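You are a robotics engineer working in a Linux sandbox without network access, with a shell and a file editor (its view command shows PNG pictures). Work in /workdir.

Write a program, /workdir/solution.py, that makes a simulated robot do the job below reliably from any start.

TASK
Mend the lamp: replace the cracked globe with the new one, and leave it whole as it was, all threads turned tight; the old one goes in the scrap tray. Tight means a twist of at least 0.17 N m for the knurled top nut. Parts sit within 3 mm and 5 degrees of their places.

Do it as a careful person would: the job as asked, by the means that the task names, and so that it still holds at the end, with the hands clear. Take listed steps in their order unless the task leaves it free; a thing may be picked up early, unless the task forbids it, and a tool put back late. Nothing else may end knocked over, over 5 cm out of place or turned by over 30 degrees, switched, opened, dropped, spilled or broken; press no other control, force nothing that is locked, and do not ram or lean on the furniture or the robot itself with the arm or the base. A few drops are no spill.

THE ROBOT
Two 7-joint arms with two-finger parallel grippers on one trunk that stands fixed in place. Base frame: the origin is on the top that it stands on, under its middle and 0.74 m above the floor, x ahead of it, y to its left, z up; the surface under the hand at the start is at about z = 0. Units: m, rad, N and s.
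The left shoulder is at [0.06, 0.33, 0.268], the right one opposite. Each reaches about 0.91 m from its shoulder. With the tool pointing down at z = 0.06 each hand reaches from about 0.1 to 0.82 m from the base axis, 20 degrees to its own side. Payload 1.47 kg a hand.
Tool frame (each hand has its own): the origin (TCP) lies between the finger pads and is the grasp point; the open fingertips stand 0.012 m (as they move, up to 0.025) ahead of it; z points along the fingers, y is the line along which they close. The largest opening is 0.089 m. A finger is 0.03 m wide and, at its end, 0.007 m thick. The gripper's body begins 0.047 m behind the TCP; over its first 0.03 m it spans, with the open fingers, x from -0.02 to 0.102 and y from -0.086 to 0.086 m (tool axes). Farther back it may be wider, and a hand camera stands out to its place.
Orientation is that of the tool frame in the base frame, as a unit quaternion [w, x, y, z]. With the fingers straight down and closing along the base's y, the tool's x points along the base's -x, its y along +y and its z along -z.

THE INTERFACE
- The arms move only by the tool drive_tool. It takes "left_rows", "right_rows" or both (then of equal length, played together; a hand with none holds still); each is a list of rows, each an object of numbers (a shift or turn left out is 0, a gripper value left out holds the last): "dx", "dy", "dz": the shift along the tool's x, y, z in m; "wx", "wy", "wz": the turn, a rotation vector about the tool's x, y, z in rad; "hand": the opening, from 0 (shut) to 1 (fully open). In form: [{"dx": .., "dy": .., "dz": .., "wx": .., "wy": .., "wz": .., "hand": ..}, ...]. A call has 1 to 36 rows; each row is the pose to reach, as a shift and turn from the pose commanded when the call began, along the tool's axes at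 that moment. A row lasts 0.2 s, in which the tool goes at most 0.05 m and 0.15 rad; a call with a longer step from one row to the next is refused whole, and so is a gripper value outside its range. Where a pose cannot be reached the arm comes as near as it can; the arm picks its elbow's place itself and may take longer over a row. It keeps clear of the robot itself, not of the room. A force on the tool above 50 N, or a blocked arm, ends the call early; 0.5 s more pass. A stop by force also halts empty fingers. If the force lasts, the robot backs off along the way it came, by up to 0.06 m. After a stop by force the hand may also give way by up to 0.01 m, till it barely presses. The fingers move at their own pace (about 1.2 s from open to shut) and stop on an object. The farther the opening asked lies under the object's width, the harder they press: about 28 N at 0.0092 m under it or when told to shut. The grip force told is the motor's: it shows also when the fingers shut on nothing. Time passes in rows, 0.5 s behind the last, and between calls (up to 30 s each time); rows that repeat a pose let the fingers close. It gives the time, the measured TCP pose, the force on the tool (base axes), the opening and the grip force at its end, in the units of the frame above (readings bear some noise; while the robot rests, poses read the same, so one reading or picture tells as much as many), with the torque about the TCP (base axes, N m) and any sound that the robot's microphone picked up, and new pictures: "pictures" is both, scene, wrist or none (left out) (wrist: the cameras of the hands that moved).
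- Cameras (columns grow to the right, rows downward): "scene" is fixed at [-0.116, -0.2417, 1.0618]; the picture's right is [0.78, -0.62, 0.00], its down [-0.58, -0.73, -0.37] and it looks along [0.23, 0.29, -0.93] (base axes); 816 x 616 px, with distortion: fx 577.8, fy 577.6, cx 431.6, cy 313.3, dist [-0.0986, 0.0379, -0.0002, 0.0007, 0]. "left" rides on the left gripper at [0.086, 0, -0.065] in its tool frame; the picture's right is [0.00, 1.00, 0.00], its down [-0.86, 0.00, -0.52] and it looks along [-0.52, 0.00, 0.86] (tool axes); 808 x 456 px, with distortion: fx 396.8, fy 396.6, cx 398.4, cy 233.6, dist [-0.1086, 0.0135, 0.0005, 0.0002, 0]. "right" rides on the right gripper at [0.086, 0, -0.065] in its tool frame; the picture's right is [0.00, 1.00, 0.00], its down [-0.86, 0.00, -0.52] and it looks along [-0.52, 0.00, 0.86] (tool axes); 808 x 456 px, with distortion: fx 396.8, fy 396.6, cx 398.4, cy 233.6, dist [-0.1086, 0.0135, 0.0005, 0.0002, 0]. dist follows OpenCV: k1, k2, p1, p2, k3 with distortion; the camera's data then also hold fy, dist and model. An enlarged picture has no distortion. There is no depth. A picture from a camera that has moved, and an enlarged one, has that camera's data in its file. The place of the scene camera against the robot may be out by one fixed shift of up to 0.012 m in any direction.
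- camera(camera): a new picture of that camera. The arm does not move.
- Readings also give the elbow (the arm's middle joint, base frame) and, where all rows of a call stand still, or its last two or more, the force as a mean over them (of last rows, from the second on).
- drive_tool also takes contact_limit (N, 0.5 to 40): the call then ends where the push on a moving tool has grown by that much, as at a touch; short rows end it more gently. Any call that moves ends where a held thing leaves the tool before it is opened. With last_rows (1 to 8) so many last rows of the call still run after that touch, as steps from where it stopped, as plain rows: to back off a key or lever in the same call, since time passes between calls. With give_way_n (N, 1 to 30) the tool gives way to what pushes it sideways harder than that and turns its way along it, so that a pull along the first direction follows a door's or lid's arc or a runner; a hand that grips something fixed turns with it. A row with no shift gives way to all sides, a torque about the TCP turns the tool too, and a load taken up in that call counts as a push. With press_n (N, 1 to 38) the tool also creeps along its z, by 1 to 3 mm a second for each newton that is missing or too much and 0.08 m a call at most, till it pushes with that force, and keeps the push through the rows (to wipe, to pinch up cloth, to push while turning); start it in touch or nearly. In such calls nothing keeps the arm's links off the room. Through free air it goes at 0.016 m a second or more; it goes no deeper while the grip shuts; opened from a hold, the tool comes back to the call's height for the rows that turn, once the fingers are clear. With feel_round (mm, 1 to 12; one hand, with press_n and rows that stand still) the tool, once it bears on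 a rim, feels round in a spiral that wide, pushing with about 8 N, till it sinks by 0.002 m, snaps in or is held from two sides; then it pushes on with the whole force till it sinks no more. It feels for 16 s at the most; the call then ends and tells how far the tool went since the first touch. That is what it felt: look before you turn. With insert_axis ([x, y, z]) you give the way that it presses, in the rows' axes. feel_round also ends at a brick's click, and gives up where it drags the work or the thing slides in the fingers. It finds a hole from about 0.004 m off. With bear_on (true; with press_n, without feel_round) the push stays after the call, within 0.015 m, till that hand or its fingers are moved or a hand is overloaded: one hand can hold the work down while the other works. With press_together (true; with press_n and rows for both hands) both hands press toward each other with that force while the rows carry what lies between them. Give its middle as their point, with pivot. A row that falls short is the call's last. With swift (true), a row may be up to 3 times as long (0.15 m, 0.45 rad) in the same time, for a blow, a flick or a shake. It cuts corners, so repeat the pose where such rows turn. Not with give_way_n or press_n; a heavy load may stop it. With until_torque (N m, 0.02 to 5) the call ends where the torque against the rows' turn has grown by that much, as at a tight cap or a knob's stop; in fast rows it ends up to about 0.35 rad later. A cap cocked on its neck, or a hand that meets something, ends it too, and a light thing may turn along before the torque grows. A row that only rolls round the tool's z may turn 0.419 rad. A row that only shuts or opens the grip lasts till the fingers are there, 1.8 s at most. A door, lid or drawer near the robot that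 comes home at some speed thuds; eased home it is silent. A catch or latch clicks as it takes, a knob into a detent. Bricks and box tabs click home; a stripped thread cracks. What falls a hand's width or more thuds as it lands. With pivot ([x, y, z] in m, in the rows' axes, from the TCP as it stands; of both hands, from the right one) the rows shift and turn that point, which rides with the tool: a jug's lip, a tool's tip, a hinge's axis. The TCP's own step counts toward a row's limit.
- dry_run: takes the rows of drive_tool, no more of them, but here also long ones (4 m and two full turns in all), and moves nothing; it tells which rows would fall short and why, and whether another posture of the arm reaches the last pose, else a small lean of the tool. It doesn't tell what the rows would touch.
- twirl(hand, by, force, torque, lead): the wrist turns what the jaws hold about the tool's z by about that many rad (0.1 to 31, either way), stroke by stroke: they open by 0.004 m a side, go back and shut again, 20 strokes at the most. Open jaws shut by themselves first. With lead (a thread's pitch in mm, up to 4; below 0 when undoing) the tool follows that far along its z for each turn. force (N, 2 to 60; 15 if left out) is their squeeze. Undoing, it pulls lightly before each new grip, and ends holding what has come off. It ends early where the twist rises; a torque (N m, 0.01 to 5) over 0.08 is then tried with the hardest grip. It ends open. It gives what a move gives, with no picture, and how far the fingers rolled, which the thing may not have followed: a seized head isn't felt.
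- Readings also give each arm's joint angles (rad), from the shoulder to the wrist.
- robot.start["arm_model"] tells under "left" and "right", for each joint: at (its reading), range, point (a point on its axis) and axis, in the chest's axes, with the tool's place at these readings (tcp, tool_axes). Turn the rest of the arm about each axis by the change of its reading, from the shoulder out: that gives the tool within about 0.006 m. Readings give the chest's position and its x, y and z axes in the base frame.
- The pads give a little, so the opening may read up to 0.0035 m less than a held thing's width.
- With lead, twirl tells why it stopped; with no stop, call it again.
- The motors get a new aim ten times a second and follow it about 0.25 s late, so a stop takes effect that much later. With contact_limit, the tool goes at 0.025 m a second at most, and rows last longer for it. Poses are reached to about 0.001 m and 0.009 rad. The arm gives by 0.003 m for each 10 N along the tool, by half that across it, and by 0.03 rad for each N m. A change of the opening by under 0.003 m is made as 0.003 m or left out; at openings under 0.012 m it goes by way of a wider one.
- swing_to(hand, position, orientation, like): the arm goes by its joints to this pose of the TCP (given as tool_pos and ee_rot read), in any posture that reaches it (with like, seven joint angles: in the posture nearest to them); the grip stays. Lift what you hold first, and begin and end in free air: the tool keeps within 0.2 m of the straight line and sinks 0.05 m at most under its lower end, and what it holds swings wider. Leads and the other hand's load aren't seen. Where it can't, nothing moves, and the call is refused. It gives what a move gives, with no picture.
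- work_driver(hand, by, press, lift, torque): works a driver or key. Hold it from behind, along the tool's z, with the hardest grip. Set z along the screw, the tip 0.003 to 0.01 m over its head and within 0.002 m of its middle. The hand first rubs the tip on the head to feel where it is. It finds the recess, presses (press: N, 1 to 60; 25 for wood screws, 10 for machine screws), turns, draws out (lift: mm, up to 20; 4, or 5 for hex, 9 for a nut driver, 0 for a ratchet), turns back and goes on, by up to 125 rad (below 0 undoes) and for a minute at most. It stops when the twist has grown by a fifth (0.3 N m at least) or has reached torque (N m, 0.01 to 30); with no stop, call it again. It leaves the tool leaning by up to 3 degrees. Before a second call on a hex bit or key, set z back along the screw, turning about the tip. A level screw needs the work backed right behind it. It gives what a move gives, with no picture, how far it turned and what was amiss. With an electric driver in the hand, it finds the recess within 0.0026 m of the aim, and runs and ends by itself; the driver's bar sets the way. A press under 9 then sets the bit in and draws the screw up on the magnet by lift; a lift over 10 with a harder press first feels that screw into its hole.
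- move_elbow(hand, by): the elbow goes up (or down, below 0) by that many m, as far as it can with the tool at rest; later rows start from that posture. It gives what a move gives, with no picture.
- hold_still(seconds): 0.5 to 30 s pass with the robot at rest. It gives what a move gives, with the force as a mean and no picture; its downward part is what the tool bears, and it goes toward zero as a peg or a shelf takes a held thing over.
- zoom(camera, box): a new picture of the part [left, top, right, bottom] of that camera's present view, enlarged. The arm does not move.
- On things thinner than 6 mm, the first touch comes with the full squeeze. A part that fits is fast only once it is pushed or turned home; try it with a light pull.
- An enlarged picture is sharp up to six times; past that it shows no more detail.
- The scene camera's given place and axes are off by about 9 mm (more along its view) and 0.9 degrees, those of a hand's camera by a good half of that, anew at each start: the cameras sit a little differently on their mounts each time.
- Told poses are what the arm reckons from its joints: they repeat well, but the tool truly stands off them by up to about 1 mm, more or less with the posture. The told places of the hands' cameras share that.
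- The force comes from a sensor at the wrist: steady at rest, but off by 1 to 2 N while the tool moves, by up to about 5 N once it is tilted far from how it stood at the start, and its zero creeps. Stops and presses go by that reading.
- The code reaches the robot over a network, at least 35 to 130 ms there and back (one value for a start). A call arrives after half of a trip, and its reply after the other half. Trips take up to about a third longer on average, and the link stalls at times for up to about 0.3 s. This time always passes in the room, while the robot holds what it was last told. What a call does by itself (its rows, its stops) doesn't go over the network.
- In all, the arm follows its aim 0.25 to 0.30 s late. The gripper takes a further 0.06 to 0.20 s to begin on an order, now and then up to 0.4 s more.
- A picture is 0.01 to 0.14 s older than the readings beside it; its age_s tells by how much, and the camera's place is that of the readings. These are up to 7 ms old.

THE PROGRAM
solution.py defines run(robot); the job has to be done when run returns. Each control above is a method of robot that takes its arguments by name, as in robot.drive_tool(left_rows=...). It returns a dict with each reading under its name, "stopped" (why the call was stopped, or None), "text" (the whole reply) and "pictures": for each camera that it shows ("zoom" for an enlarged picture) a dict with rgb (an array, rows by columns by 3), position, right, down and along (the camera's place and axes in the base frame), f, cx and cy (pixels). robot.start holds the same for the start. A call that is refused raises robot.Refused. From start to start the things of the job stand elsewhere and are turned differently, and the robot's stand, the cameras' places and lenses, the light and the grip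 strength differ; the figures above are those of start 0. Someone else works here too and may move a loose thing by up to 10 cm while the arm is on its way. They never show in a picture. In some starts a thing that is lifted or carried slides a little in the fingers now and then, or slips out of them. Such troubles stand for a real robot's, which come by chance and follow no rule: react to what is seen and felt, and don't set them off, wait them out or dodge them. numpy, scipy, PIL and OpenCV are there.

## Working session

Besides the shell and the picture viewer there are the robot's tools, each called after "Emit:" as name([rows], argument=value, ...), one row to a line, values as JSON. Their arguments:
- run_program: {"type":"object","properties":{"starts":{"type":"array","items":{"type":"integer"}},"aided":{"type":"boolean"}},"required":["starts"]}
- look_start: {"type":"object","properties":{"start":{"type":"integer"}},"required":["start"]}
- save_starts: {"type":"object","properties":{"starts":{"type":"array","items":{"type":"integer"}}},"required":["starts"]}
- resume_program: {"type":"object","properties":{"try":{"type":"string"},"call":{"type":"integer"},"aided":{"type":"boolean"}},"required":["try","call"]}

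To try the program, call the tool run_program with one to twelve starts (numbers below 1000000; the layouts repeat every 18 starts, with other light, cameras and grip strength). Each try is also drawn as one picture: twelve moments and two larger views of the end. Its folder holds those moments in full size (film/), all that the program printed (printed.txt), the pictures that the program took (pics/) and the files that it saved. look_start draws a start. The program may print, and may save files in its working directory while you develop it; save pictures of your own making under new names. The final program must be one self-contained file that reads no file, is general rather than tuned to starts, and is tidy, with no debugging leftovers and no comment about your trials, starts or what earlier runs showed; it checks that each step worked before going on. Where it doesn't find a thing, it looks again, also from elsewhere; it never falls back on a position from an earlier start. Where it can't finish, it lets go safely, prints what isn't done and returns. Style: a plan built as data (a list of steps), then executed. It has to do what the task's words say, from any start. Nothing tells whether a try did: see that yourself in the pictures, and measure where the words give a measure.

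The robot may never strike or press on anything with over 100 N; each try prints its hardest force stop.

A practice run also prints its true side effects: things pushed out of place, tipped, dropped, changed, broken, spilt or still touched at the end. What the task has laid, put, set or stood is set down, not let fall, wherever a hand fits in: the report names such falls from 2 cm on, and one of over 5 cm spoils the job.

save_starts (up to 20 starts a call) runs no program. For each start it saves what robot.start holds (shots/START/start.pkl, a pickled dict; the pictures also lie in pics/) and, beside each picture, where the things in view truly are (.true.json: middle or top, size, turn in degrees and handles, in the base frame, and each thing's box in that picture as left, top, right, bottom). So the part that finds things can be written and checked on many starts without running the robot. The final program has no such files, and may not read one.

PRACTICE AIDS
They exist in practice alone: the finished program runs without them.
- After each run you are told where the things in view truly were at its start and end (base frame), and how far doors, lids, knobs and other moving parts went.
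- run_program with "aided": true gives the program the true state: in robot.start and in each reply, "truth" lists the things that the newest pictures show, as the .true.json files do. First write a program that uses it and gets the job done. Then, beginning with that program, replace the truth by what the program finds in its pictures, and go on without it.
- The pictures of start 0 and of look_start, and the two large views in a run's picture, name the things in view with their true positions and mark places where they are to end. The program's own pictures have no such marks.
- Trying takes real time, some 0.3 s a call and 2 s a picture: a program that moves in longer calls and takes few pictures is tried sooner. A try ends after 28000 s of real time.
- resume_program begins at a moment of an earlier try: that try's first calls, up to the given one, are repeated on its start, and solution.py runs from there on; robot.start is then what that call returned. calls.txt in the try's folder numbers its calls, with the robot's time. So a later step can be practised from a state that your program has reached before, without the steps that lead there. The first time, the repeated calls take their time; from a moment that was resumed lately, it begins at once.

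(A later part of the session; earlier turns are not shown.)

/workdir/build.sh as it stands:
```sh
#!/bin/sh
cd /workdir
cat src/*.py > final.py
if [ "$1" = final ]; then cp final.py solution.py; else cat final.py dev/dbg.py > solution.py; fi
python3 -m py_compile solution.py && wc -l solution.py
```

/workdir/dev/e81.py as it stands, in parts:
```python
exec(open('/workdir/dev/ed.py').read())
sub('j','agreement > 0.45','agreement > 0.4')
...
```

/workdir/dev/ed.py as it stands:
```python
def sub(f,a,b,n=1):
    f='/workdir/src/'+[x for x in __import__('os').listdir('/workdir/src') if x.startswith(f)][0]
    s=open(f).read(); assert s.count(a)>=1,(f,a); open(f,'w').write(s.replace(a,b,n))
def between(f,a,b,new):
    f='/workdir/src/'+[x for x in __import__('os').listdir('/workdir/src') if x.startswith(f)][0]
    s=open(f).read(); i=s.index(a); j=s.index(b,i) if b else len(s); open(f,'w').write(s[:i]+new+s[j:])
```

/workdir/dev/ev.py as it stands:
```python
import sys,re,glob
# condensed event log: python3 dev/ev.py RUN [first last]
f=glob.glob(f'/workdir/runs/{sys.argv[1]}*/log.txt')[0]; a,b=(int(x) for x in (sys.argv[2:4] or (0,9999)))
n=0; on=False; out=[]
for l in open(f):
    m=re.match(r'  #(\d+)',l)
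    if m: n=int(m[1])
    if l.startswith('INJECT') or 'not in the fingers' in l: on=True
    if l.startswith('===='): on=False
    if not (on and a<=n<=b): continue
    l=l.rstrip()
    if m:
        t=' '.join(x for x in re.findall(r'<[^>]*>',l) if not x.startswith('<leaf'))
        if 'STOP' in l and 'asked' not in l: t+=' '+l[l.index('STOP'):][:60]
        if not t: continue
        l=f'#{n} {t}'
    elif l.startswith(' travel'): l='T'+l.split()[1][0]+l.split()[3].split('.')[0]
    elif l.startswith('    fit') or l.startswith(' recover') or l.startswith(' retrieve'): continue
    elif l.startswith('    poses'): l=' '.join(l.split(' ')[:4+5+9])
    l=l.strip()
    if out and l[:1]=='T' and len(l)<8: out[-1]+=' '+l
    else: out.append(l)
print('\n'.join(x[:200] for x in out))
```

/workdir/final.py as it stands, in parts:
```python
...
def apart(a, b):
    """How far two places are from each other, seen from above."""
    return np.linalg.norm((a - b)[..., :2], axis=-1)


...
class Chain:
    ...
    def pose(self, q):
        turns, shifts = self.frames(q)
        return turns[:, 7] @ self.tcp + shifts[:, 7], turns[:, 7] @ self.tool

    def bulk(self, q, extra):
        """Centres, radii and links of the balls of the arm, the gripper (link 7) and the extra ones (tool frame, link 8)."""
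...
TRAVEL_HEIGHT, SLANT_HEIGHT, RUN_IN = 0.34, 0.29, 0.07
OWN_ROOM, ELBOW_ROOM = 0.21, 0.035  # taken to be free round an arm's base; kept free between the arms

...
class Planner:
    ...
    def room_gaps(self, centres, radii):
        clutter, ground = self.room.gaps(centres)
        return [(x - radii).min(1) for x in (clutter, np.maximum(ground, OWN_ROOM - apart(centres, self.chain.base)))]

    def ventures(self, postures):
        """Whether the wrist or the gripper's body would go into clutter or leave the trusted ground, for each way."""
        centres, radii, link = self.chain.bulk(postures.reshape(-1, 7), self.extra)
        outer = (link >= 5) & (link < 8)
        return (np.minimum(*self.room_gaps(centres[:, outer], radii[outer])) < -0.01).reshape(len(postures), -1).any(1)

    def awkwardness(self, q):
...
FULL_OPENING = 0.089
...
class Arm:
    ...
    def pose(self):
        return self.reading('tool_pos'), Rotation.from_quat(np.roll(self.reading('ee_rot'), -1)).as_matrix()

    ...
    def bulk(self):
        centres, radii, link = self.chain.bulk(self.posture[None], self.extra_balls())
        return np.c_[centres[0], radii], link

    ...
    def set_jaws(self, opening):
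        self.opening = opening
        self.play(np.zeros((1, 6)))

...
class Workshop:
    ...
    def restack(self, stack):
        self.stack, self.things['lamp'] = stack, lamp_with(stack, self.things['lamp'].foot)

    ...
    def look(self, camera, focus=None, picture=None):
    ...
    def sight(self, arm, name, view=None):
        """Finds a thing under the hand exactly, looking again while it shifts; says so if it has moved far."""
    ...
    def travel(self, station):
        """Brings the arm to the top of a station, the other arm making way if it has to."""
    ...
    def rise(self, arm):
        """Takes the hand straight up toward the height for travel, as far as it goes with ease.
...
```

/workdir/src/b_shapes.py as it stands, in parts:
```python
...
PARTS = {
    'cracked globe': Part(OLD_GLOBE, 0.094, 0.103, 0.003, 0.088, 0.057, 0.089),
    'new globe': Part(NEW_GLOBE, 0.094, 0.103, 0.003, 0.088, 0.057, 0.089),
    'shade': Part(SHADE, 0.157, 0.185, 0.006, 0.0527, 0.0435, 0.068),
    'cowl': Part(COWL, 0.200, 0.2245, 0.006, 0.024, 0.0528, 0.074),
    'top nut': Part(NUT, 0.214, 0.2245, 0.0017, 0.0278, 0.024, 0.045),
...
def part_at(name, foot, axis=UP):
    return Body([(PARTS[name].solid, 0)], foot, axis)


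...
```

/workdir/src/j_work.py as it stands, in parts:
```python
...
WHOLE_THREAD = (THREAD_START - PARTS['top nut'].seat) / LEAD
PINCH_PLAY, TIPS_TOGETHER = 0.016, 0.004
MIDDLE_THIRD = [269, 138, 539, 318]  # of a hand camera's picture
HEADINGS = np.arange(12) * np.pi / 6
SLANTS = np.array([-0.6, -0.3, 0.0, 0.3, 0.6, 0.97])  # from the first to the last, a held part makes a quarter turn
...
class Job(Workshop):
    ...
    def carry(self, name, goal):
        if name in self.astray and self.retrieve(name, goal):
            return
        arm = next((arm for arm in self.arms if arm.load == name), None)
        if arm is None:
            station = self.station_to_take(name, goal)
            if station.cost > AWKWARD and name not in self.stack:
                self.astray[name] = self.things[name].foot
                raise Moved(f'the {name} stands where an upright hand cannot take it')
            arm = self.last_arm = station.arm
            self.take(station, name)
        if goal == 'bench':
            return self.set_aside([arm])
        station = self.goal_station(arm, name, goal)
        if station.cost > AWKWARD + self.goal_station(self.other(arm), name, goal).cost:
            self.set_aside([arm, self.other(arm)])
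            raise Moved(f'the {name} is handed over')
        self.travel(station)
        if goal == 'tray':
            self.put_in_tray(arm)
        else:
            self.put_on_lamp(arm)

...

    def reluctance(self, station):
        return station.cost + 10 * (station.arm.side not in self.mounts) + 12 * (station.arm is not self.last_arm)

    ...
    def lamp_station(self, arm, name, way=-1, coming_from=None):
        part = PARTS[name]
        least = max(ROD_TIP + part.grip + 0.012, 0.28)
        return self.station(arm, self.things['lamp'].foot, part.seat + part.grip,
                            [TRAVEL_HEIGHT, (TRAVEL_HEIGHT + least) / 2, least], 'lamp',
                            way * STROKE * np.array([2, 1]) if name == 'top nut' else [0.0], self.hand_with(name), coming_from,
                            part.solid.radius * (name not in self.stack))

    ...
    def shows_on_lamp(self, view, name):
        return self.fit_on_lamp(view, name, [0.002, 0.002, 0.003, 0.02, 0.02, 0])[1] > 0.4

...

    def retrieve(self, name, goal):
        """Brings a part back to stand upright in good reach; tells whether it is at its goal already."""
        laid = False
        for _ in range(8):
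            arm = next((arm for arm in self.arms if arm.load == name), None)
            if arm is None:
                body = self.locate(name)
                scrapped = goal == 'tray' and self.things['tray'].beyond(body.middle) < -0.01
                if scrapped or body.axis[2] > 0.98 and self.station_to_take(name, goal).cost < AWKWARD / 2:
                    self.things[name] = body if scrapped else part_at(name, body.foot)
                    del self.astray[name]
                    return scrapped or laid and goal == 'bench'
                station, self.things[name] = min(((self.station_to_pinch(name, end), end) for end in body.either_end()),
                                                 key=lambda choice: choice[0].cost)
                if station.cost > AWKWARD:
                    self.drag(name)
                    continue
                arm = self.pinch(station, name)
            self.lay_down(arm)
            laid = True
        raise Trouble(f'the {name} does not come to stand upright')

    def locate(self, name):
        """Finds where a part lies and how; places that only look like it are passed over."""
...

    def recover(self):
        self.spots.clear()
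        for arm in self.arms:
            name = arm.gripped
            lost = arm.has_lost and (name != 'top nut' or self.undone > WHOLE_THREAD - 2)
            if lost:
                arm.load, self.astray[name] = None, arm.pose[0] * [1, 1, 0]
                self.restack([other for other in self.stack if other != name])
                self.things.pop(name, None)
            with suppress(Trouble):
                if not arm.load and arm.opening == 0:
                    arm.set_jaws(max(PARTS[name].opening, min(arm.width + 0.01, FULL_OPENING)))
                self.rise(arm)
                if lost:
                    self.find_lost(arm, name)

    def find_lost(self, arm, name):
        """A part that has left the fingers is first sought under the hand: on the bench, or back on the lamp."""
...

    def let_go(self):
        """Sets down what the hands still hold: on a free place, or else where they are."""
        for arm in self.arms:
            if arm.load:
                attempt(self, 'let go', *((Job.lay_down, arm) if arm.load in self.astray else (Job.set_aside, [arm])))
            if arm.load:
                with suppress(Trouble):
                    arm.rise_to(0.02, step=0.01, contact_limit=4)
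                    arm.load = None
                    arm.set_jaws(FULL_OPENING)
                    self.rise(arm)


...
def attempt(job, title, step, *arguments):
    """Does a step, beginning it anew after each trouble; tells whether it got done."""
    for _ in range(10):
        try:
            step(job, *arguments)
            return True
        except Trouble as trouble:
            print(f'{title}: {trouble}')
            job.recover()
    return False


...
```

```bash
cd /workdir; for r in 049_start72 049_start77; do echo == $r; python3 dev/ev.py $r | cut -c1-200 | head -110; done
```

```text
== 049_start72
INJECT drop of cracked globe near [130 -49 305]
#196 <old [130 -50 134] y-90 t0>
put the cracked globe in the scrap tray: the cracked globe is not in the fingers
take left cost 1.3 cracked globe Tl1
#207 <old [131 -50 148] y-90 t0>
#208 <old [131 -50 291] y-90 t0> Tl48
#209 <old [236 254 292] y-14 t0>
put_in_tray left
search Tray v[23] 0.15: 0.51[225 240] 0.50[228 231] 0.44[219 252]
search Tray v[24] 0.15: 0.52[223 242] 0.52[232 236] 0.44[217 250]
#212 <old [223 241 135] y-14 t0>
#213 <old [224 241 50] y-14 t0>
#214 <old [225 241 44] y-14 t0>
INJECT drop of new globe near [56 -192 286]
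#227 <new [53 -219 49] y-178 t41>
fit the new globe: the new globe is not in the fingers
locate new globe Tl4 Tl57 Tr45
go_round left
search lamp v[31] 0.15: 0.56[125 -57]
calibrate right lamp
fit the new globe: the right camera is set
locate new globe Tr7 Tl22
go_round right Tr41
go_round left
search new v[34, 35, 36] 0.15: 0.59[56 -258] 0.58[12 -246] 0.55[53 -224]
poses new v[34, 35, 36] 0.89@[52 -220 49]t139h80 0.89@[52 -220 49]t139h80 0.89@[52 -220 49]t139h80
drag new globe Tl28
go_round right
#263 <new [31 -217 48] y-167 t49>
locate new globe Tl1
fit the new globe: no clear way was found
locate new globe Tl3
fit the new globe: no clear way was found
locate new globe Tl4
fit the new globe: no clear way was found
locate new globe Tl5
fit the new globe: no clear way was found
locate new globe Tl10
go_round right
#268 <new [28 -217 48] y-164 t51>
#269 <new [-65 -181 29] y-26 t90>
#270 <new [-65 -181 29] y-26 t90>
Traceback (most recent call last):
File "solution.py", line 2027, in run
_run(proxy)
~~~~^^^^^^^
File "solution.py", line 1906, in run
if not attempt(job, *entry):
~~~~~~~^^^^^^^^^^^^^
File "solution.py", line 1895, in attempt
step(job, *arguments)
~~~~^^^^^^^^^^^^^^^^^
File "solution.py", line 2010, in g
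return step(job, *a)
File "solution.py", line 1320, in carry
if name in self.astray and self.retrieve(name, goal):
~~~~~~~~~~~~~^^^^^^^^^^^^
File "solution.py", line 1986, in g
return f(self, *a, **k)
File "solution.py", line 1694, in retrieve
body = self.locate(name)
File "solution.py", line 1986, in g
return f(self, *a, **k)
File "solution.py", line 1716, in locate
views = self.mask_rivals(name, self.look_closely(place))
~~~~~~~~~~~~~~~~~^^^^^^^
File "solution.py", line 1745, in look_closely
self.travel(station)
~~~~~~~~~~~^^^^^^^^^
File "solution.py", line 1986, in g
return f(self, *a, **k)
File "solution.py", line 1192, in travel
arm.swing(posture)
~~~~~~~~~^^^^^^^^^
File "<string>", line 31, in _iswing
File "solution.py", line 957, in swing
self.call('swing_to', hand=self.side, position=places[last].tolist(), orientation=quaternion.tolist(),
~~~~~~~~~^^^^^^^^^^^^^^^^^^^^^^^^^^^^^^^^^^^^^^^^^^^^^^^^^^^^^^^^^^^^^^^^^^^^^^^^^^^^^^^^^^^^^^^^^^^^^
like=line[last].tolist())
^^^^^^^^^^^^^^^^^^^^^^^^^
File "solution.py", line 1946, in _dcall
try: return _call(self, control, way, **kw)
~~~~~^^^^^^^^^^^^^^^^^^^^^^^^^^
File "solution.py", line 870, in call
reply = getattr(self.robot, control)(**arguments)
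File "solution.py", line 1939, in f
_S['n'] += 1; _S['t'] = rep.get('time', _S['t']); _S['last'] = s.truth(rep)
~~~~~~~^^^^^
File "solution.py", line 1930, in truth
if t['centre'][2] < -0.2: raise RuntimeError('DEV: a part has left the bench')
^^^^^^^^^^^^^^^^^^^^^^^^^^^^^^^^^^^^^^^^^^^^^^^^^^^^
RuntimeError: DEV: a part has left the bench

real 914 cpu 94 sim 486.2 pics 37 MB 414
== 049_start77
INJECT drop of top nut near [130 -150 325]
#152 <nut [130 -150 230] y-54 t0>
unscrew the top nut and set it aside: the top nut is not in the fingers
take left cost 6.4 top nut Tl6
unscrew left
#163 <nut [130 -150 241] y-53 t0>
#164 <nut [130 -150 322] y-53 t0>
set_aside Tl2
#165 <nut [215 0 321] y2 t0>
#167 <nut [215 -1 99] y2 t0>
#168 <nut [215 -1 14] y2 t0>
#169 <nut [214 0 10] y2 t0>
INJECT drop of cowl near [130 -150 324]
#179 <cowl [130 -151 207] y-93 t0>
set the cowl aside: the cowl is not in the fingers
take left cost 0.3 cowl Tl0
#190 <cowl [130 -151 237] y-93 t0>
#191 <cowl [131 -150 323] y-93 t0>
set_aside Tl5
#192 <cowl [290 -225 323] y-106 t0>
#193 <old [130 -150 134] y-90 t0>
#194 <cowl [290 -225 96] y-106 t0>
#195 <cowl [290 -225 12] y-106 t0>
#196 <cowl [290 -226 7] y-106 t0>
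INJECT drop of shade near [131 -150 297]
#206 <shade [130 -150 179] y-92 t0>
set the shade aside: the shade is not in the fingers
take left cost 0.4 shade Tl0
#217 <shade [130 -150 212] y-92 t0>
#218 <shade [130 -149 308] y-96 t0>
set_aside Tl1
#219 <shade [304 -91 308] y-94 t0>
#221 <shade [306 -90 112] y-94 t0>
#222 <shade [306 -90 27] y-94 t0>
#223 <shade [306 -91 22] y-94 t0>
INJECT drop of cracked globe near [130 -150 339]
#233 <old [130 -150 134] y-89 t0>
put the cracked globe in the scrap tray: the cracked globe is not in the fingers
take left cost 0.4 cracked globe Tl0
#243 <old [130 -150 148] y-89 t0>
#244 <old [130 -150 291] y-89 t0> Tl24
#245 <old [245 172 292] y-88 t0>
put_in_tray left
search Tray v[32] 0.15: 0.61[240 168] 0.60[243 165] 0.51[246 159]
#247 <old [240 168 135] y-88 t0>
#248 <old [240 168 49] y-88 t0>
#249 <old [240 168 44] y-88 t0>
INJECT drop of new globe near [-3 -195 200]
#260 <new [-47 -239 29] y-47 t90>
fit the new globe: the new globe is not in the fingers
locate new globe Tl4 Tl60 Tr43
go_round left
search lamp v[38] 0.15: 0.59[132 -151]
calibrate right lamp
fit the new globe: the right camera is set
locate new globe Tr10 Tl36
go_round right Tr42
go_round left
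REFUSED swing_to it found no way there; nothing moved
REFUSED swing_to it found no way there; nothing moved
REFUSED swing_to it found no way there; nothing moved
REFUSED swing_to it found no way there; nothing moved
REFUSED swing_to it found no way there; nothing moved
fit the new globe: the right arm refused a move: it found no way there; nothing moved
locate new globe Tl1 Tr35 Tl60
search new v[43, 44, 45] 0.15: 0.81[-77 -269] 0.48[-86 -226] 0.46[-31 -226] Tl7 Tr76
go_round left
REFUSED swing_to it found no way there; nothing moved
REFUSED swing_to it found no way there; nothing moved
fit the new globe: the right arm refused a move: it found no way there; nothing moved
locate new globe Tr15 Tr72
REFUSED swing_to it found no way there; nothing moved
REFUSED swing_to it found no way there; nothing moved
REFUSED swing_to it found no way there; nothing moved
REFUSED swing_to it found no way there; nothing moved
fit the new globe: the right arm refused a move: it found no way there; nothing moved
locate new globe Tr14
go_round left
fit the new globe: the right arm took another posture than planned
locate new globe Tl2
search new v[48] 0.15: 0.78[-76 -268] 0.57[-45 -230] 0.47[-85 -240]
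poses new v[48] 0.81@[-48 -239 29]t90h-138 0.81@[-48 -239 29]t90h-138 0.66@[-48 -239 29]t90h42 0.66@[-48 -239
drag new globe Tr66
go_round left
#335 <new [-39 -196 28] y-41 t90>
#336  STOP stopped in row 3 (right hand): the held thing left the
fit the new globe: the right arm was stopped: stopped in row 3 (right hand): the held thing left the tool; the commanded pose is now the measured one
locate new globe Tl14
go_round right Tr18
go_round left
REFUSED swing_to it found no way there; nothing moved Tr42
search new v[49, 50, 51] 0.15: 0.82[-68 -221] 0.48[-49 -233] 0.48[-28 -187]
poses new v[49, 50, 51] 0.65@[-39 -196 29]t90h-131 0.65@[-39 -196 29]t90h-131 0.65@[-39 -196 29]t90h49
pinch left cost 67.8 new globe Tl67
go_round right
#362 <new [-38 -195 321] y-41 t90>
lay_down left Tl44
#363 <new [31 -123 382] y14 t90>
#364 <new [349 29 272] y90 t90>
#366 <new [350 30 98] y90 t90>
#367 <new [350 30 28] y90 t90>
locate new globe Tl2 Tl12 Tl87
search new v[52, 53, 54] 0.15: 0.79[309 31] 0.50[334 28] 0.47[380 3]
poses new v[52, 53, 54] 0.72@[350 30 29]t90h0 0.72@[350 30 29]t90h0 0.72@[350 30 29]t90h0
pinch left cost 21.2 new globe Tl21
#381 <new [310 30 86] y90 t90>
#382 <new [310 30 275] y91 t90>
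#383 <new [295 29 255] y82 t124>
#384 <new [295 30 305] y82 t124>
lay_down left Tl10
```

```bash
cd /workdir; cp -r src dev/src_v7; cat > /tmp/e.py <<'EOF'
exec(open('/workdir/dev/ed.py').read())
sub('j','''        if name in self.astray and self.retrieve(name, goal):
            return
        arm = next((arm for arm in self.arms if arm.load == name), None)
''','''        if name in self.astray and not self.fell_on_lamp(name) and self.retrieve(name, goal):
            return
        arm = self.carrier(name)
''')
sub('j','''            arm = next((arm for arm in self.arms if arm.load == name), None)
            if arm is None:
                body = self.locate(name)''','''            arm = self.carrier(name)
            if arm is None:
                body = self.locate(name)''')
sub('j','''    def reluctance(self, station):''','''    def carrier(self, name):
        return next((arm for arm in self.arms if arm.load == name), None)

    def reluctance(self, station):''')
sub('j','''    def retrieve(self, name, goal):''','''    def fell_on_lamp(self, name):
        """Looks whether a part that was lost over the lamp is back at its place there."""
        if name in self.things or self.carrier(name) or apart(self.astray[name], self.things['lamp'].foot) > OVER_LAMP:
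            return False
        station = min((self.lamp_station(arm, name) for arm in self.arms), key=self.reluctance)
        self.travel(station)
        view = self.look(station.arm.side, self.things['lamp'])
        if self.shows_on_lamp(view, name) or self.shows_on_lamp(self.sight(station.arm, 'lamp', view), name):
            self.restack(self.stack + [name])
            del self.astray[name]
        return name in self.stack

    def retrieve(self, name, goal):''')
between('j','''    def recover(self):''','''    def let_go(self):''','''    def recover(self):
        """Opens and lifts the hands. A part that has left the fingers is taken to lie under them."""
        self.spots.clear()
        for arm in self.arms:
            name = arm.gripped
            if arm.has_lost and (name != 'top nut' or self.undone > WHOLE_THREAD - 2):
                arm.load, self.astray[name] = None, arm.pose[0] * [1, 1, 0]
                self.restack([other for other in self.stack if other != name])
                self.things[name] = part_at(name, self.astray[name])
                if apart(self.astray[name], self.things['lamp'].foot) <= OVER_LAMP:
                    del self.things[name]
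            with suppress(Trouble):
                if not arm.load and arm.opening == 0:
                    arm.set_jaws(max(PARTS[name].opening, min(arm.width + 0.01, FULL_OPENING)))
                self.rise(arm)

''')
sub('j','''PINCH_PLAY, TIPS_TOGETHER = 0.016, 0.004
''','''PINCH_PLAY, TIPS_TOGETHER = 0.016, 0.004
OVER_LAMP = 0.09
''')
sub('j','for _ in range(10):\n        try:','for _ in range(16):\n        try:')
sub('g','''        """Whether the wrist or the gripper's body would go into clutter or leave the trusted ground, for each way."""
        centres, radii, link = self.chain.bulk(postures.reshape(-1, 7), self.extra)
        outer = (link >= 5) & (link < 8)
        return (np.minimum(*self.room_gaps(centres[:, outer], radii[outer])) < -0.01).reshape(len(postures), -1).any(1)
''','''        """Whether the arm or the gripper's body would go into clutter or leave the trusted ground, for each way."""
        centres, radii, link = self.chain.bulk(postures.reshape(-1, 7), self.extra)
        wary = (link >= 2) & (link < 8)
        return (np.minimum(*self.room_gaps(centres[:, wary], radii[wary])) < -0.01).reshape(len(postures), -1).any(1)
''')
sub('g','OWN_ROOM, ELBOW_ROOM = 0.21, 0.035','OWN_ROOM, ELBOW_ROOM = 0.21, 0.05')
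EOF
python3 /tmp/e.py; ./build.sh; cat dev/lib.py; cat dev/t87.py
```

```text
2035 solution.py
import sys,glob,json,os
exec(open('/workdir/final.py').read()); exec(open('/workdir/dev/dbg.py').read().split("_call = Arm.call")[0])
import types
_mod = sys.modules['lampdev'] = types.ModuleType('lampdev')
for _c in (Job, Arm, Chain, Body, Tray, View, Room): _c.__module__ = 'lampdev'; setattr(_mod, _c.__name__, _c)
_solids = [TANK, GALLERY, ROD, NEW_GLOBE, OLD_GLOBE, SHADE, COWL, NUT]
def state(f):
    class U(pickle.Unpickler):
        def persistent_load(s, i): return None if i == 'robot' else _solids[i]
    return U(open(glob.glob(f)[0],'rb')).load()[0]
def view(run,n,mount='saved'):
    d=pickle.load(open(glob.glob(f'/workdir/runs/{run}*/view_{n:03d}.pkl')[0],'rb')); v=View(d['picture'],d['mount'] if isinstance(mount,str) else mount)
    for k in ('clear','roomy'): setattr(v,k,np.unpackbits(d[k])[:v.clear.size].reshape(v.clear.shape))
    v.d=d; v.number=n
    if d['camera']!='scene':
        v.pose,v.width,v.q,v.load,h=d['arms'][d['camera']]
        v.held=v.load and part_at(v.load,v.pose[0]+v.pose[1]@h[0],v.pose[1]@h[1])
    if 'lamp' in d['things']: v.lamp=lamp_with(d['stack'],d['things']['lamp'][0])
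    return v
def draw(v,bodies=(),others=(),S=1,box=None):
    im=cv2.resize(np.clip(v.tones**2-4,0,255).astype(np.uint8)[:,:,::-1],None,fx=S,fy=S,interpolation=cv2.INTER_CUBIC)
    cv2.drawContours(im,cv2.findContours(cv2.resize(v.clear,None,fx=S,fy=S,interpolation=0),cv2.RETR_LIST,1)[0],-1,(255,128,0),1)
    for b in bodies:
        p,n,o,w=edge_offsets(v,b,[x for x in others if x is not b],1.5)
        for u,oo,ww in zip(v.pixels(p),o,w):
            cv2.circle(im,tuple(np.round(((u+.5)*S-.5)*8).astype(int)),8,(0,255,0) if abs(oo)<0.7 and ww>.3 else (0,0,255),-1,shift=3)
    im=im if box is None else im[box[1]*S:box[3]*S,box[0]*S:box[2]*S].copy()
    cv2.putText(im,str(v.number),(5,20),0,.7,(255,255,255),2); return im
def sheet(ims,cols,out='/workdir/dev/m.png'):
    H=max(i.shape[0] for i in ims); W=max(i.shape[1] for i in ims); S=np.zeros(((len(ims)+cols-1)//cols*H,cols*W,3),np.uint8)
    for k,i in enumerate(ims): S[k//cols*H:k//cols*H+i.shape[0],k%cols*W:k%cols*W+i.shape[1]]=i
    cv2.imwrite(out,S)
def topview(job,S=5):
    room=job.room; h=((room.clutter<0)*GRID[...,2]).max(2)
    im=np.zeros(h.shape+(3,),np.uint8); im[room.bare>0]=(40,90,130); im[h>0]=np.stack([h[h>0]*600+60]*3,-1); im[abs(room.trust-.02)<.008]=(0,200,200)
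    im=cv2.resize(im,None,fx=S,fy=S,interpolation=0)
    P=lambda p: tuple(int(x) for x in ((np.array(p)[:2]-GRID[0,0,0,:2])/CELL*S+S/2)[::-1])
    for b in job.things.values(): cv2.circle(im,P(b.foot),int(b.radius/CELL*S),(0,255,0),1)
    for b in ([.06,.33],[.06,-.33],[0,0]): cv2.circle(im,P(b),int(.057/CELL*S),(255,0,0),1)
    return im[15*S:110*S,20*S:140*S]
def why(pl,q,target=None):
    c,r,l=pl.chain.bulk(q,pl.extra); out={}
    def add(k,g,which):
        i,j=np.unravel_index(g.argmin(),g.shape); out[k]=f'{g.min()*1e3:.0f}(s{i} L{l[which][j]})'
    mv=l>=2
    add('fixed',(np.linalg.norm(c[:,mv,None]-pl.fixed[:,:3],axis=-1)-r[mv,None]-pl.fixed[:,3]).min(-1),mv)
    w=mv&((l<8)|(target is None)); add('bench',c[:,w,2]-r[w],w)
    for o,i in ((l>=7,l<=3),((l==5)|(l==6),l<=2)): add('self%d'%l[o][0],(np.linalg.norm(c[:,o,None]-c[:,None,i],axis=-1)-r[o,None]-r[i]).min(-1),o)
    for n,t in pl.things.items():
        w=mv&(l<7) if n==target else mv; add(n,t.gaps(c[:,w])-r[w],w)
    cl,gr=pl.room.gaps(c[:,mv]); add('clutter',cl-r[mv],mv); add('ground',gr-r[mv],mv)
    return ' '.join(f'{k}={v}' for k,v in out.items())+f' awk={pl.awkwardness(q).max():.0f}'
exec(open('/workdir/dev/lib.py').read())
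import re
def gaps(job,side,q,oq,w):
    arm=job.arms[side=='r']; oth=job.other(arm)
    c,r,l=arm.chain.bulk(q[None],finger_balls(w)); c=c[0]; oc,orr,ol=oth.chain.bulk(oq[None],finger_balls(.06)); oc=oc[0]
    def g(a,b,rb,lb):
        d=np.linalg.norm(c[a,None]-b,axis=-1)-r[a,None]-rb; i,j=np.unravel_index(d.argmin(),d.shape); return d.min(),f'{d.min()*1e3:.0f}(L{l[a][i]}/{lb[j]})'
    return dict(other=g(l>=2,oc,orr,ol),mast=g(l>=2,MAST[:,:3],MAST[:,3],np.arange(99)),self7=g(l>=7,c[l<=3],r[l<=3],l[l<=3]),self5=g((l==5)|(l==6),c[l<=2],r[l<=2],l[l<=2]))
acc=[]
for d in sorted(glob.glob('/workdir/runs/04[589]*')+glob.glob('/workdir/runs/043*')+glob.glob('/workdir/runs/03[89]*')):
    st=glob.glob(d+'/state_*')
    if not st: continue
    try: job=state(st[0])
    except Exception as e: continue
    q={'l':job.arms[0].chain.at,'r':job.arms[1].chain.at}; ref=False; last=None
    for l in open(d+'/log.txt'):
        if 'REFUSED' in l: ref=True; continue
        m=re.match(r'  #(\d+) t\d+ ([lr]) (\w+).* w([\d.]+)/.* q\[([^\]]*)\](?: like\[([^\]]*)\])?',l)
        if not m: continue
        s=m[2]; o='r' if s=='l' else 'l'; Q=np.array(m[5].split(),float); w=float(m[4])/1e3
        if ref:
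            if m[6]: last=(d[-12:],m[1],s,np.array(m[6].split(),float),q[o],w)
        elif 'would meet' in l: 
            G=gaps(job,s,Q,q[o],w); print('MEET',d[-12:],m[1],s,{k:v[1] for k,v in G.items() if v[0]<.08},l[l.index('would meet'):][:40])
        else:
            if m[3]=='swing' : acc.append([v[0] for v in gaps(job,s,Q,q[o],w).values()])
        if ref and last:
            G=gaps(job,*last[2:]); print('REF',*last[:3],_v(last[3],1,2),{k:v[1] for k,v in G.items() if v[0]<.08}); last=None
        ref=False; q[s]=Q
acc=np.array(acc); print(len(acc)); print(np.round(np.percentile(acc,[0,0.3,1,3,10],axis=0)*1e3))
```

```bash
cd /workdir; rm -f dev/inject.py; ./build.sh; nproc; df -h /workdir | tail -1; du -sh runs
```

```text
2035 solution.py
2
/dev/vda        252G   13G   69G  16% /
11G	runs
```

Emit:
run_program(starts=[86,88,95,99,102,103,90,91], aided=true)

```text
start 86: the program ran to its end; ended at 734 s after 442 calls; force stops 0; side effects: none; picture: runs/050_start86/film.png
truly, at the start (base frame, m): new globe middle [0.287, -0.064, 0.04], turned 159.0 degrees; lamp shade middle [0.438, -0.198, 0.179], turned 135.0 degrees; vent cowl middle [0.438, -0.198, 0.207], turned 135.0 degrees; knurled top nut middle [0.438, -0.198, 0.224], turned 135.0 degrees; cracked globe middle [0.438, -0.198, 0.134], turned 135.0 degrees; scrap tray top [0.646, -0.448, 0.004], turned 150.0 degrees; lamp leaflet middle [0.406, -0.637, 0.133], turned 130.0 degrees; lamp tank middle [0.438, -0.198, 0.112], turned 135.0 degrees
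truly, at the end (base frame, m): new globe middle [0.436, -0.195, 0.134], turned 128.0 degrees; lamp shade middle [0.436, -0.195, 0.178], turned 137.0 degrees; vent cowl middle [0.436, -0.195, 0.207], turned 81.0 degrees; knurled top nut middle [0.435, -0.195, 0.223], turned 90.0 degrees; cracked globe middle [0.649, -0.449, 0.044], turned 83.0 degrees; scrap tray top [0.646, -0.448, 0.004], turned 150.0 degrees; lamp tank middle [0.435, -0.195, 0.112], turned 133.0 degrees
find the lamp, the scrap tray and the new globe: the right camera is set
set the cowl aside: the cowl is not in the fingers
set the cowl aside: the cowl is not in the fingers
The lamp is mended.
real 1434 cpu 113 sim 733.6 pics 45 MB 374

start 88: the program ran to its end; ended at 778 s after 455 calls; force stops 0; side effects: none; picture: runs/050_start88/film.png
truly, at the start (base frame, m): new globe middle [0.058, -0.205, 0.04], turned 71.0 degrees; lamp shade middle [0.13, -0.05, 0.179], turned -90.0 degrees; vent cowl middle [0.13, -0.05, 0.207], turned -90.0 degrees; knurled top nut middle [0.13, -0.05, 0.224], turned -90.0 degrees; scrap tray top [0.216, 0.253, 0.004], turned -111.0 degrees
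truly, at the end (base frame, m): new globe middle [0.131, -0.05, 0.134], turned 55.0 degrees; lamp shade middle [0.131, -0.05, 0.178], turned -6.0 degrees; vent cowl middle [0.131, -0.05, 0.207], turned -146.0 degrees; knurled top nut middle [0.13, -0.05, 0.223], turned -141.0 degrees; cracked globe middle [0.217, 0.254, 0.044], turned -18.0 degrees; scrap tray top [0.216, 0.253, 0.004], turned -111.0 degrees; lamp tank middle [0.13, -0.05, 0.112], turned -94.0 degrees
find the lamp, the scrap tray and the new globe: the left camera is set
put the cracked globe in the scrap tray: the right camera is set
put the cracked globe in the scrap tray: the cracked globe is not in the fingers
fit the new globe: the left arm fell short
put the cowl back: the cowl stands elsewhere
The lamp is mended.
real 1530 cpu 157 sim 778.0 pics 49 MB 430

start 95: the program ran to its end; ended at 803 s after 449 calls; force stops 0; side effects: none; picture: runs/050_start95/film.png
truly, at the start (base frame, m): new globe middle [-0.003, -0.195, 0.04], turned -37.0 degrees; lamp shade middle [0.13, -0.15, 0.179], turned -90.0 degrees; vent cowl middle [0.13, -0.15, 0.207], turned -90.0 degrees; knurled top nut middle [0.13, -0.15, 0.224], turned -90.0 degrees; scrap tray top [0.242, 0.165, 0.004], turned -79.0 degrees; lamp leaflet middle [0.511, -0.009, 0.133], turned -89.0 degrees; lamp tank middle [0.13, -0.15, 0.112], turned -90.0 degrees
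truly, at the end (base frame, m): lamp shade middle [0.129, -0.153, 0.178], turned 19.0 degrees; vent cowl middle [0.129, -0.154, 0.207], turned -58.0 degrees; knurled top nut middle [0.129, -0.153, 0.223], turned -139.0 degrees; cracked globe middle [0.241, 0.162, 0.044], turned -68.0 degrees; scrap tray top [0.242, 0.165, 0.004], turned -79.0 degrees; lamp tank middle [0.129, -0.153, 0.112], turned -92.0 degrees
find the lamp, the scrap tray and the new globe: the left camera is set
The lamp is mended.
real 1640 cpu 157 sim 802.9 pics 42 MB 378

start 99: the program ran to its end; ended at 680 s after 420 calls; force stops 0; side effects: none; picture: runs/050_start99/film.png
truly, at the start (base frame, m): new globe middle [0.39, 0.502, 0.04], turned 16.0 degrees; lamp shade middle [0.42, 0.3, 0.179], turned 90.0 degrees; vent cowl middle [0.42, 0.3, 0.207], turned 90.0 degrees; knurled top nut middle [0.42, 0.3, 0.224], turned 90.0 degrees; cracked globe middle [0.42, 0.3, 0.134], turned 90.0 degrees; scrap tray top [0.47, 0.041, 0.004], turned 128.0 degrees; lamp leaflet middle [0.218, 0.022, 0.133], turned 96.0 degrees; scrap tray middle [0.47, 0.041, 0.02], turned 128.0 degrees; lamp tank middle [0.42, 0.3, 0.112], turned 90.0 degrees
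truly, at the end (base frame, m): new globe middle [0.421, 0.299, 0.134], turned -23.0 degrees; lamp shade middle [0.421, 0.299, 0.178], turned -87.0 degrees; vent cowl middle [0.42, 0.299, 0.207], turned -26.0 degrees; knurled top nut middle [0.42, 0.299, 0.223], turned 21.0 degrees; cracked globe middle [0.468, 0.042, 0.044], turned 50.0 degrees; scrap tray top [0.47, 0.041, 0.004], turned 128.0 degrees; lamp tank middle [0.42, 0.299, 0.112], turned 90.0 degrees; scrap tray middle [0.47, 0.041, 0.02], turned 128.0 degrees; lamp leaflet middle [0.223, 0.024, 0.133], turned 95.0 degrees
find the lamp, the scrap tray and the new globe: the left camera is set
The lamp is mended.
real 1453 cpu 107 sim 679.9 pics 40 MB 377

start 102: the program ran to its end; ended at 758 s after 438 calls; force stops 0; side effects: none; picture: runs/050_start102/film.png
truly, at the start (base frame, m): new globe middle [0.187, 0.182, 0.04], turned 122.0 degrees; lamp shade middle [0.07, 0.15, 0.179], turned 90.0 degrees; vent cowl middle [0.07, 0.15, 0.207], turned 90.0 degrees; knurled top nut middle [0.07, 0.15, 0.224], turned 90.0 degrees; scrap tray top [0.157, -0.071, 0.004], turned 107.0 degrees
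truly, at the end (base frame, m): lamp shade middle [0.069, 0.149, 0.178], turned 104.0 degrees; vent cowl middle [0.069, 0.149, 0.207], turned -97.0 degrees; knurled top nut middle [0.069, 0.149, 0.223], turned -122.0 degrees; cracked globe middle [0.157, -0.073, 0.044], turned 37.0 degrees; scrap tray top [0.157, -0.071, 0.004], turned 107.0 degrees; lamp tank middle [0.069, 0.149, 0.112], turned 88.0 degrees; lamp leaflet middle [-0.196, 0.009, 0.133], turned 93.0 degrees; scrap tray middle [0.157, -0.071, 0.02], turned 107.0 degrees
find the lamp, the scrap tray and the new globe: the right camera is set
put the shade back: the left arm could not make way
put the shade back: the right arm refused a move: it found no way there; nothing moved
The lamp is mended.
real 1483 cpu 152 sim 757.9 pics 40 MB 370

start 103: the program ran to its end; ended at 274 s after 16 calls; force stops 0; side effects: none; picture: runs/050_start103/film.png
truly, at the start (base frame, m): new globe middle [0.203, -0.129, 0.04], turned 165.0 degrees; lamp shade middle [0.22, -0.3, 0.179], turned 90.0 degrees; vent cowl middle [0.22, -0.3, 0.207], turned 90.0 degrees; knurled top nut middle [0.22, -0.3, 0.224], turned 90.0 degrees; cracked globe middle [0.22, -0.3, 0.134], turned 90.0 degrees; scrap tray top [0.195, -0.609, 0.004], turned 100.0 degrees; lamp tank middle [0.22, -0.3, 0.112], turned 90.0 degrees; scrap tray middle [0.195, -0.609, 0.02], turned 100.0 degrees
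truly, at the end (base frame, m): new globe middle [0.203, -0.129, 0.04], turned 165.0 degrees; lamp shade middle [0.22, -0.3, 0.179], turned 90.0 degrees; vent cowl middle [0.22, -0.3, 0.207], turned 90.0 degrees; knurled top nut middle [0.22, -0.3, 0.224], turned 90.0 degrees; cracked globe middle [0.22, -0.3, 0.134], turned 90.0 degrees; scrap tray top [0.195, -0.609, 0.004], turned 100.0 degrees; lamp tank middle [0.22, -0.3, 0.112], turned 90.0 degrees; scrap tray middle [0.195, -0.609, 0.02], turned 100.0 degrees
find the lamp, the scrap tray and the new globe: the right arm could not make way
find the lamp, the scrap tray and the new globe: the right arm could not make way
find the lamp, the scrap tray and the new globe: the right arm could not make way
find the lamp, the scrap tray and the new globe: the right arm could not make way
find the lamp, the scrap tray and the new globe: the right arm could not make way
find the lamp, the scrap tray and the new globe: the right arm could not make way
find the lamp, the scrap tray and the new globe: the right arm could not make way
find the lamp, the scrap tray and the new globe: the right arm could not make way
find the lamp, the scrap tray and the new globe: the right arm could not make way
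find the lamp, the scrap tray and the new globe: the right arm could not make way
find the lamp, the scrap tray and the new globe: the right arm could not make way
find the lamp, the scrap tray and the new globe: the right arm could not make way
find the lamp, the scrap tray and the new globe: the right arm could not make way
find the lamp, the scrap tray and the new globe: the right arm could not make way
find the lamp, the scrap tray and the new globe: the right arm could not make way
find the lamp, the scrap tray and the new globe: the right arm could not make way
Not done: find the lamp, the scrap tray and the new globe; loosen the top nut; unscrew the top nut and set it aside; set the cowl aside; set the shade aside; put the cracked globe in the scrap tray; fit the new globe; put the shade back; put the cowl back; start the top nut on its thread; run the top nut down; turn the top nut tight; take the hands clear and look the lamp over
real 591 cpu 261 sim 274.3 pics 3 MB 271

start 90: the program ran to its end; ended at 729 s after 434 calls; force stops 0; side effects: none; picture: runs/050_start90/film.png
truly, at the start (base frame, m): new globe middle [0.056, -0.193, 0.04], turned -172.0 degrees; lamp shade middle [0.13, -0.05, 0.179], turned -90.0 degrees; vent cowl middle [0.13, -0.05, 0.207], turned -90.0 degrees; knurled top nut middle [0.13, -0.05, 0.224], turned -90.0 degrees; scrap tray top [0.231, 0.236, 0.004], turned -117.0 degrees; lamp leaflet middle [0.466, 0.205, 0.133], turned -90.0 degrees; lamp tank middle [0.13, -0.05, 0.112], turned -90.0 degrees
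truly, at the end (base frame, m): lamp shade middle [0.126, -0.051, 0.178], turned -113.0 degrees; vent cowl middle [0.126, -0.051, 0.207], turned -77.0 degrees; knurled top nut middle [0.125, -0.051, 0.223], turned -53.0 degrees; cracked globe middle [0.229, 0.235, 0.044], turned -69.0 degrees; scrap tray top [0.231, 0.236, 0.004], turned -117.0 degrees; lamp tank middle [0.125, -0.051, 0.112], turned -99.0 degrees; scrap tray middle [0.231, 0.236, 0.02], turned -117.0 degrees
find the lamp, the scrap tray and the new globe: the left camera is set
put the cracked globe in the scrap tray: the right camera is set
fit the new globe: the right arm took another posture than planned
The lamp is mended.
real 1508 cpu 146 sim 728.7 pics 45 MB 432

start 91: the program ran to its end; ended at 692 s after 415 calls; force stops 0; side effects: none; picture: runs/050_start91/film.png
truly, at the start (base frame, m): new globe middle [0.28, -0.021, 0.04], turned 173.0 degrees; lamp shade middle [0.438, -0.198, 0.179], turned 135.0 degrees; vent cowl middle [0.438, -0.198, 0.207], turned 135.0 degrees; knurled top nut middle [0.438, -0.198, 0.224], turned 135.0 degrees; cracked globe middle [0.438, -0.198, 0.134], turned 135.0 degrees; scrap tray top [0.656, -0.302, 0.004], turned 162.0 degrees; lamp tank middle [0.438, -0.198, 0.112], turned 135.0 degrees
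truly, at the end (base frame, m): new globe middle [0.442, -0.194, 0.134], turned 137.0 degrees; lamp shade middle [0.442, -0.194, 0.178], turned 151.0 degrees; vent cowl middle [0.442, -0.194, 0.207], turned 121.0 degrees; knurled top nut middle [0.441, -0.194, 0.223], turned 123.0 degrees; cracked globe middle [0.654, -0.303, 0.044], turned 87.0 degrees; scrap tray top [0.656, -0.302, 0.004], turned 162.0 degrees; lamp tank middle [0.441, -0.194, 0.112], turned 136.0 degrees; scrap tray middle [0.656, -0.302, 0.02], turned 162.0 degrees
find the lamp, the scrap tray and the new globe: the right camera is set
The lamp is mended.
real 1336 cpu 106 sim 691.3 pics 40 MB 370
```

```bash
cd /workdir; cut -c1-230 runs/050_start103/log.txt | head -70
```

```text
==== step 0 find the lamp, the scrap tray and the new globe at call 0
 hunt lamp 
    search lamp v[0, 1, 2] 0.75: 0.62[195 -273] 0.31[75 -117] 0.11[-63 -441]
    search Tray v[0, 1, 2] 0.75: 0.66[177 -591] 0.45[171 -603] 0.44[183 -609]
    search new v[0, 1, 2] 0.75: 0.72[189 -99] 0.19[195 -615]
 travel left cost 43.7
 go_round right 
 go_round right 
 go_round right 
 go_round right 
 go_round right 
 go_round left 
  #1 t20 l swing  p[391.6 -6.4 395.6] e[0.0 -0.1 -0.3] r[0 0 1] w88.8/0 F[0.0 -0.3 -0.3] T0.00 q[0.68 0.01 0.12 1.55 -0.00 1.58 -2.35]
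find the lamp, the scrap tray and the new globe: the right arm could not make way
 recover
    search Tray v[0, 1, 2] 0.75: 0.66[177 -591] 0.45[171 -603] 0.44[183 -609]
    search new v[0, 1, 2] 0.75: 0.72[189 -99] 0.19[195 -615]
 travel left cost 45.7
 go_round right 
 go_round right 
 go_round right 
 go_round right 
 go_round right 
 go_round left 
  #2 t42 l swing  p[391.6 -6.4 395.6] e[0.0 -0.1 -0.3] r[0 0 1] w88.8/0 F[0.1 -0.2 -0.2] T0.00 q[0.68 0.01 0.12 1.55 -0.00 1.58 -2.35]
find the lamp, the scrap tray and the new globe: the right arm could not make way
 recover
    search Tray v[0, 1, 2] 0.75: 0.66[177 -591] 0.45[171 -603] 0.44[183 -609]
    search new v[0, 1, 2] 0.75: 0.72[189 -99] 0.19[195 -615]
 travel left cost 45.9
 go_round right 
 go_round right 
 go_round right 
 go_round right 
 go_round left 
  #3 t59 l swing  p[391.6 -6.4 395.6] e[0.0 -0.1 -0.3] r[0 0 1] w88.8/0 F[0.1 0.1 -0.3] T0.00 q[0.68 0.01 0.12 1.55 -0.00 1.58 -2.35]
find the lamp, the scrap tray and the new globe: the right arm could not make way
 recover
    search Tray v[0, 1, 2] 0.75: 0.66[177 -591] 0.45[171 -603] 0.44[183 -609]
    search new v[0, 1, 2] 0.75: 0.72[189 -99] 0.19[195 -615]
 travel left cost 46.1
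 go_round right 
 go_round right 
 go_round right 
 go_round right 
 go_round right 
 go_round left 
  #4 t74 l swing  p[391.6 -6.4 395.6] e[0.0 -0.1 -0.3] r[0 0 1] w88.8/0 F[0.3 -0.3 0.0] T0.00 q[0.68 0.01 0.12 1.55 -0.00 1.58 -2.35]
find the lamp, the scrap tray and the new globe: the right arm could not make way
 recover
    search Tray v[0, 1, 2] 0.75: 0.66[177 -591] 0.45[171 -603] 0.44[183 -609]
    search new v[0, 1, 2] 0.75: 0.72[189 -99] 0.19[195 -615]
 travel left cost 50.2
 go_round right 
 go_round right 
 go_round right 
 go_round right 
 go_round right 
 go_round left 
  #5 t89 l swing  p[391.6 -6.4 395.6] e[0.0 -0.1 -0.3] r[0 0 1] w88.8/0 F[0.2 -0.1 -0.1] T0.00 q[0.68 0.01 0.12 1.55 -0.00 1.58 -2.35]
find the lamp, the scrap tray and the new globe: the right arm could not make way
 recover
    search Tray v[0, 1, 2] 0.75: 0.66[177 -591] 0.45[171 -603] 0.44[183 -609]
    search new v[0, 1, 2] 0.75: 0.72[189 -99] 0.19[195 -615]
 travel left cost 54.6
 go_round right 
 go_round right 
 go_round right 
 go_round right 
 go_round right 
```

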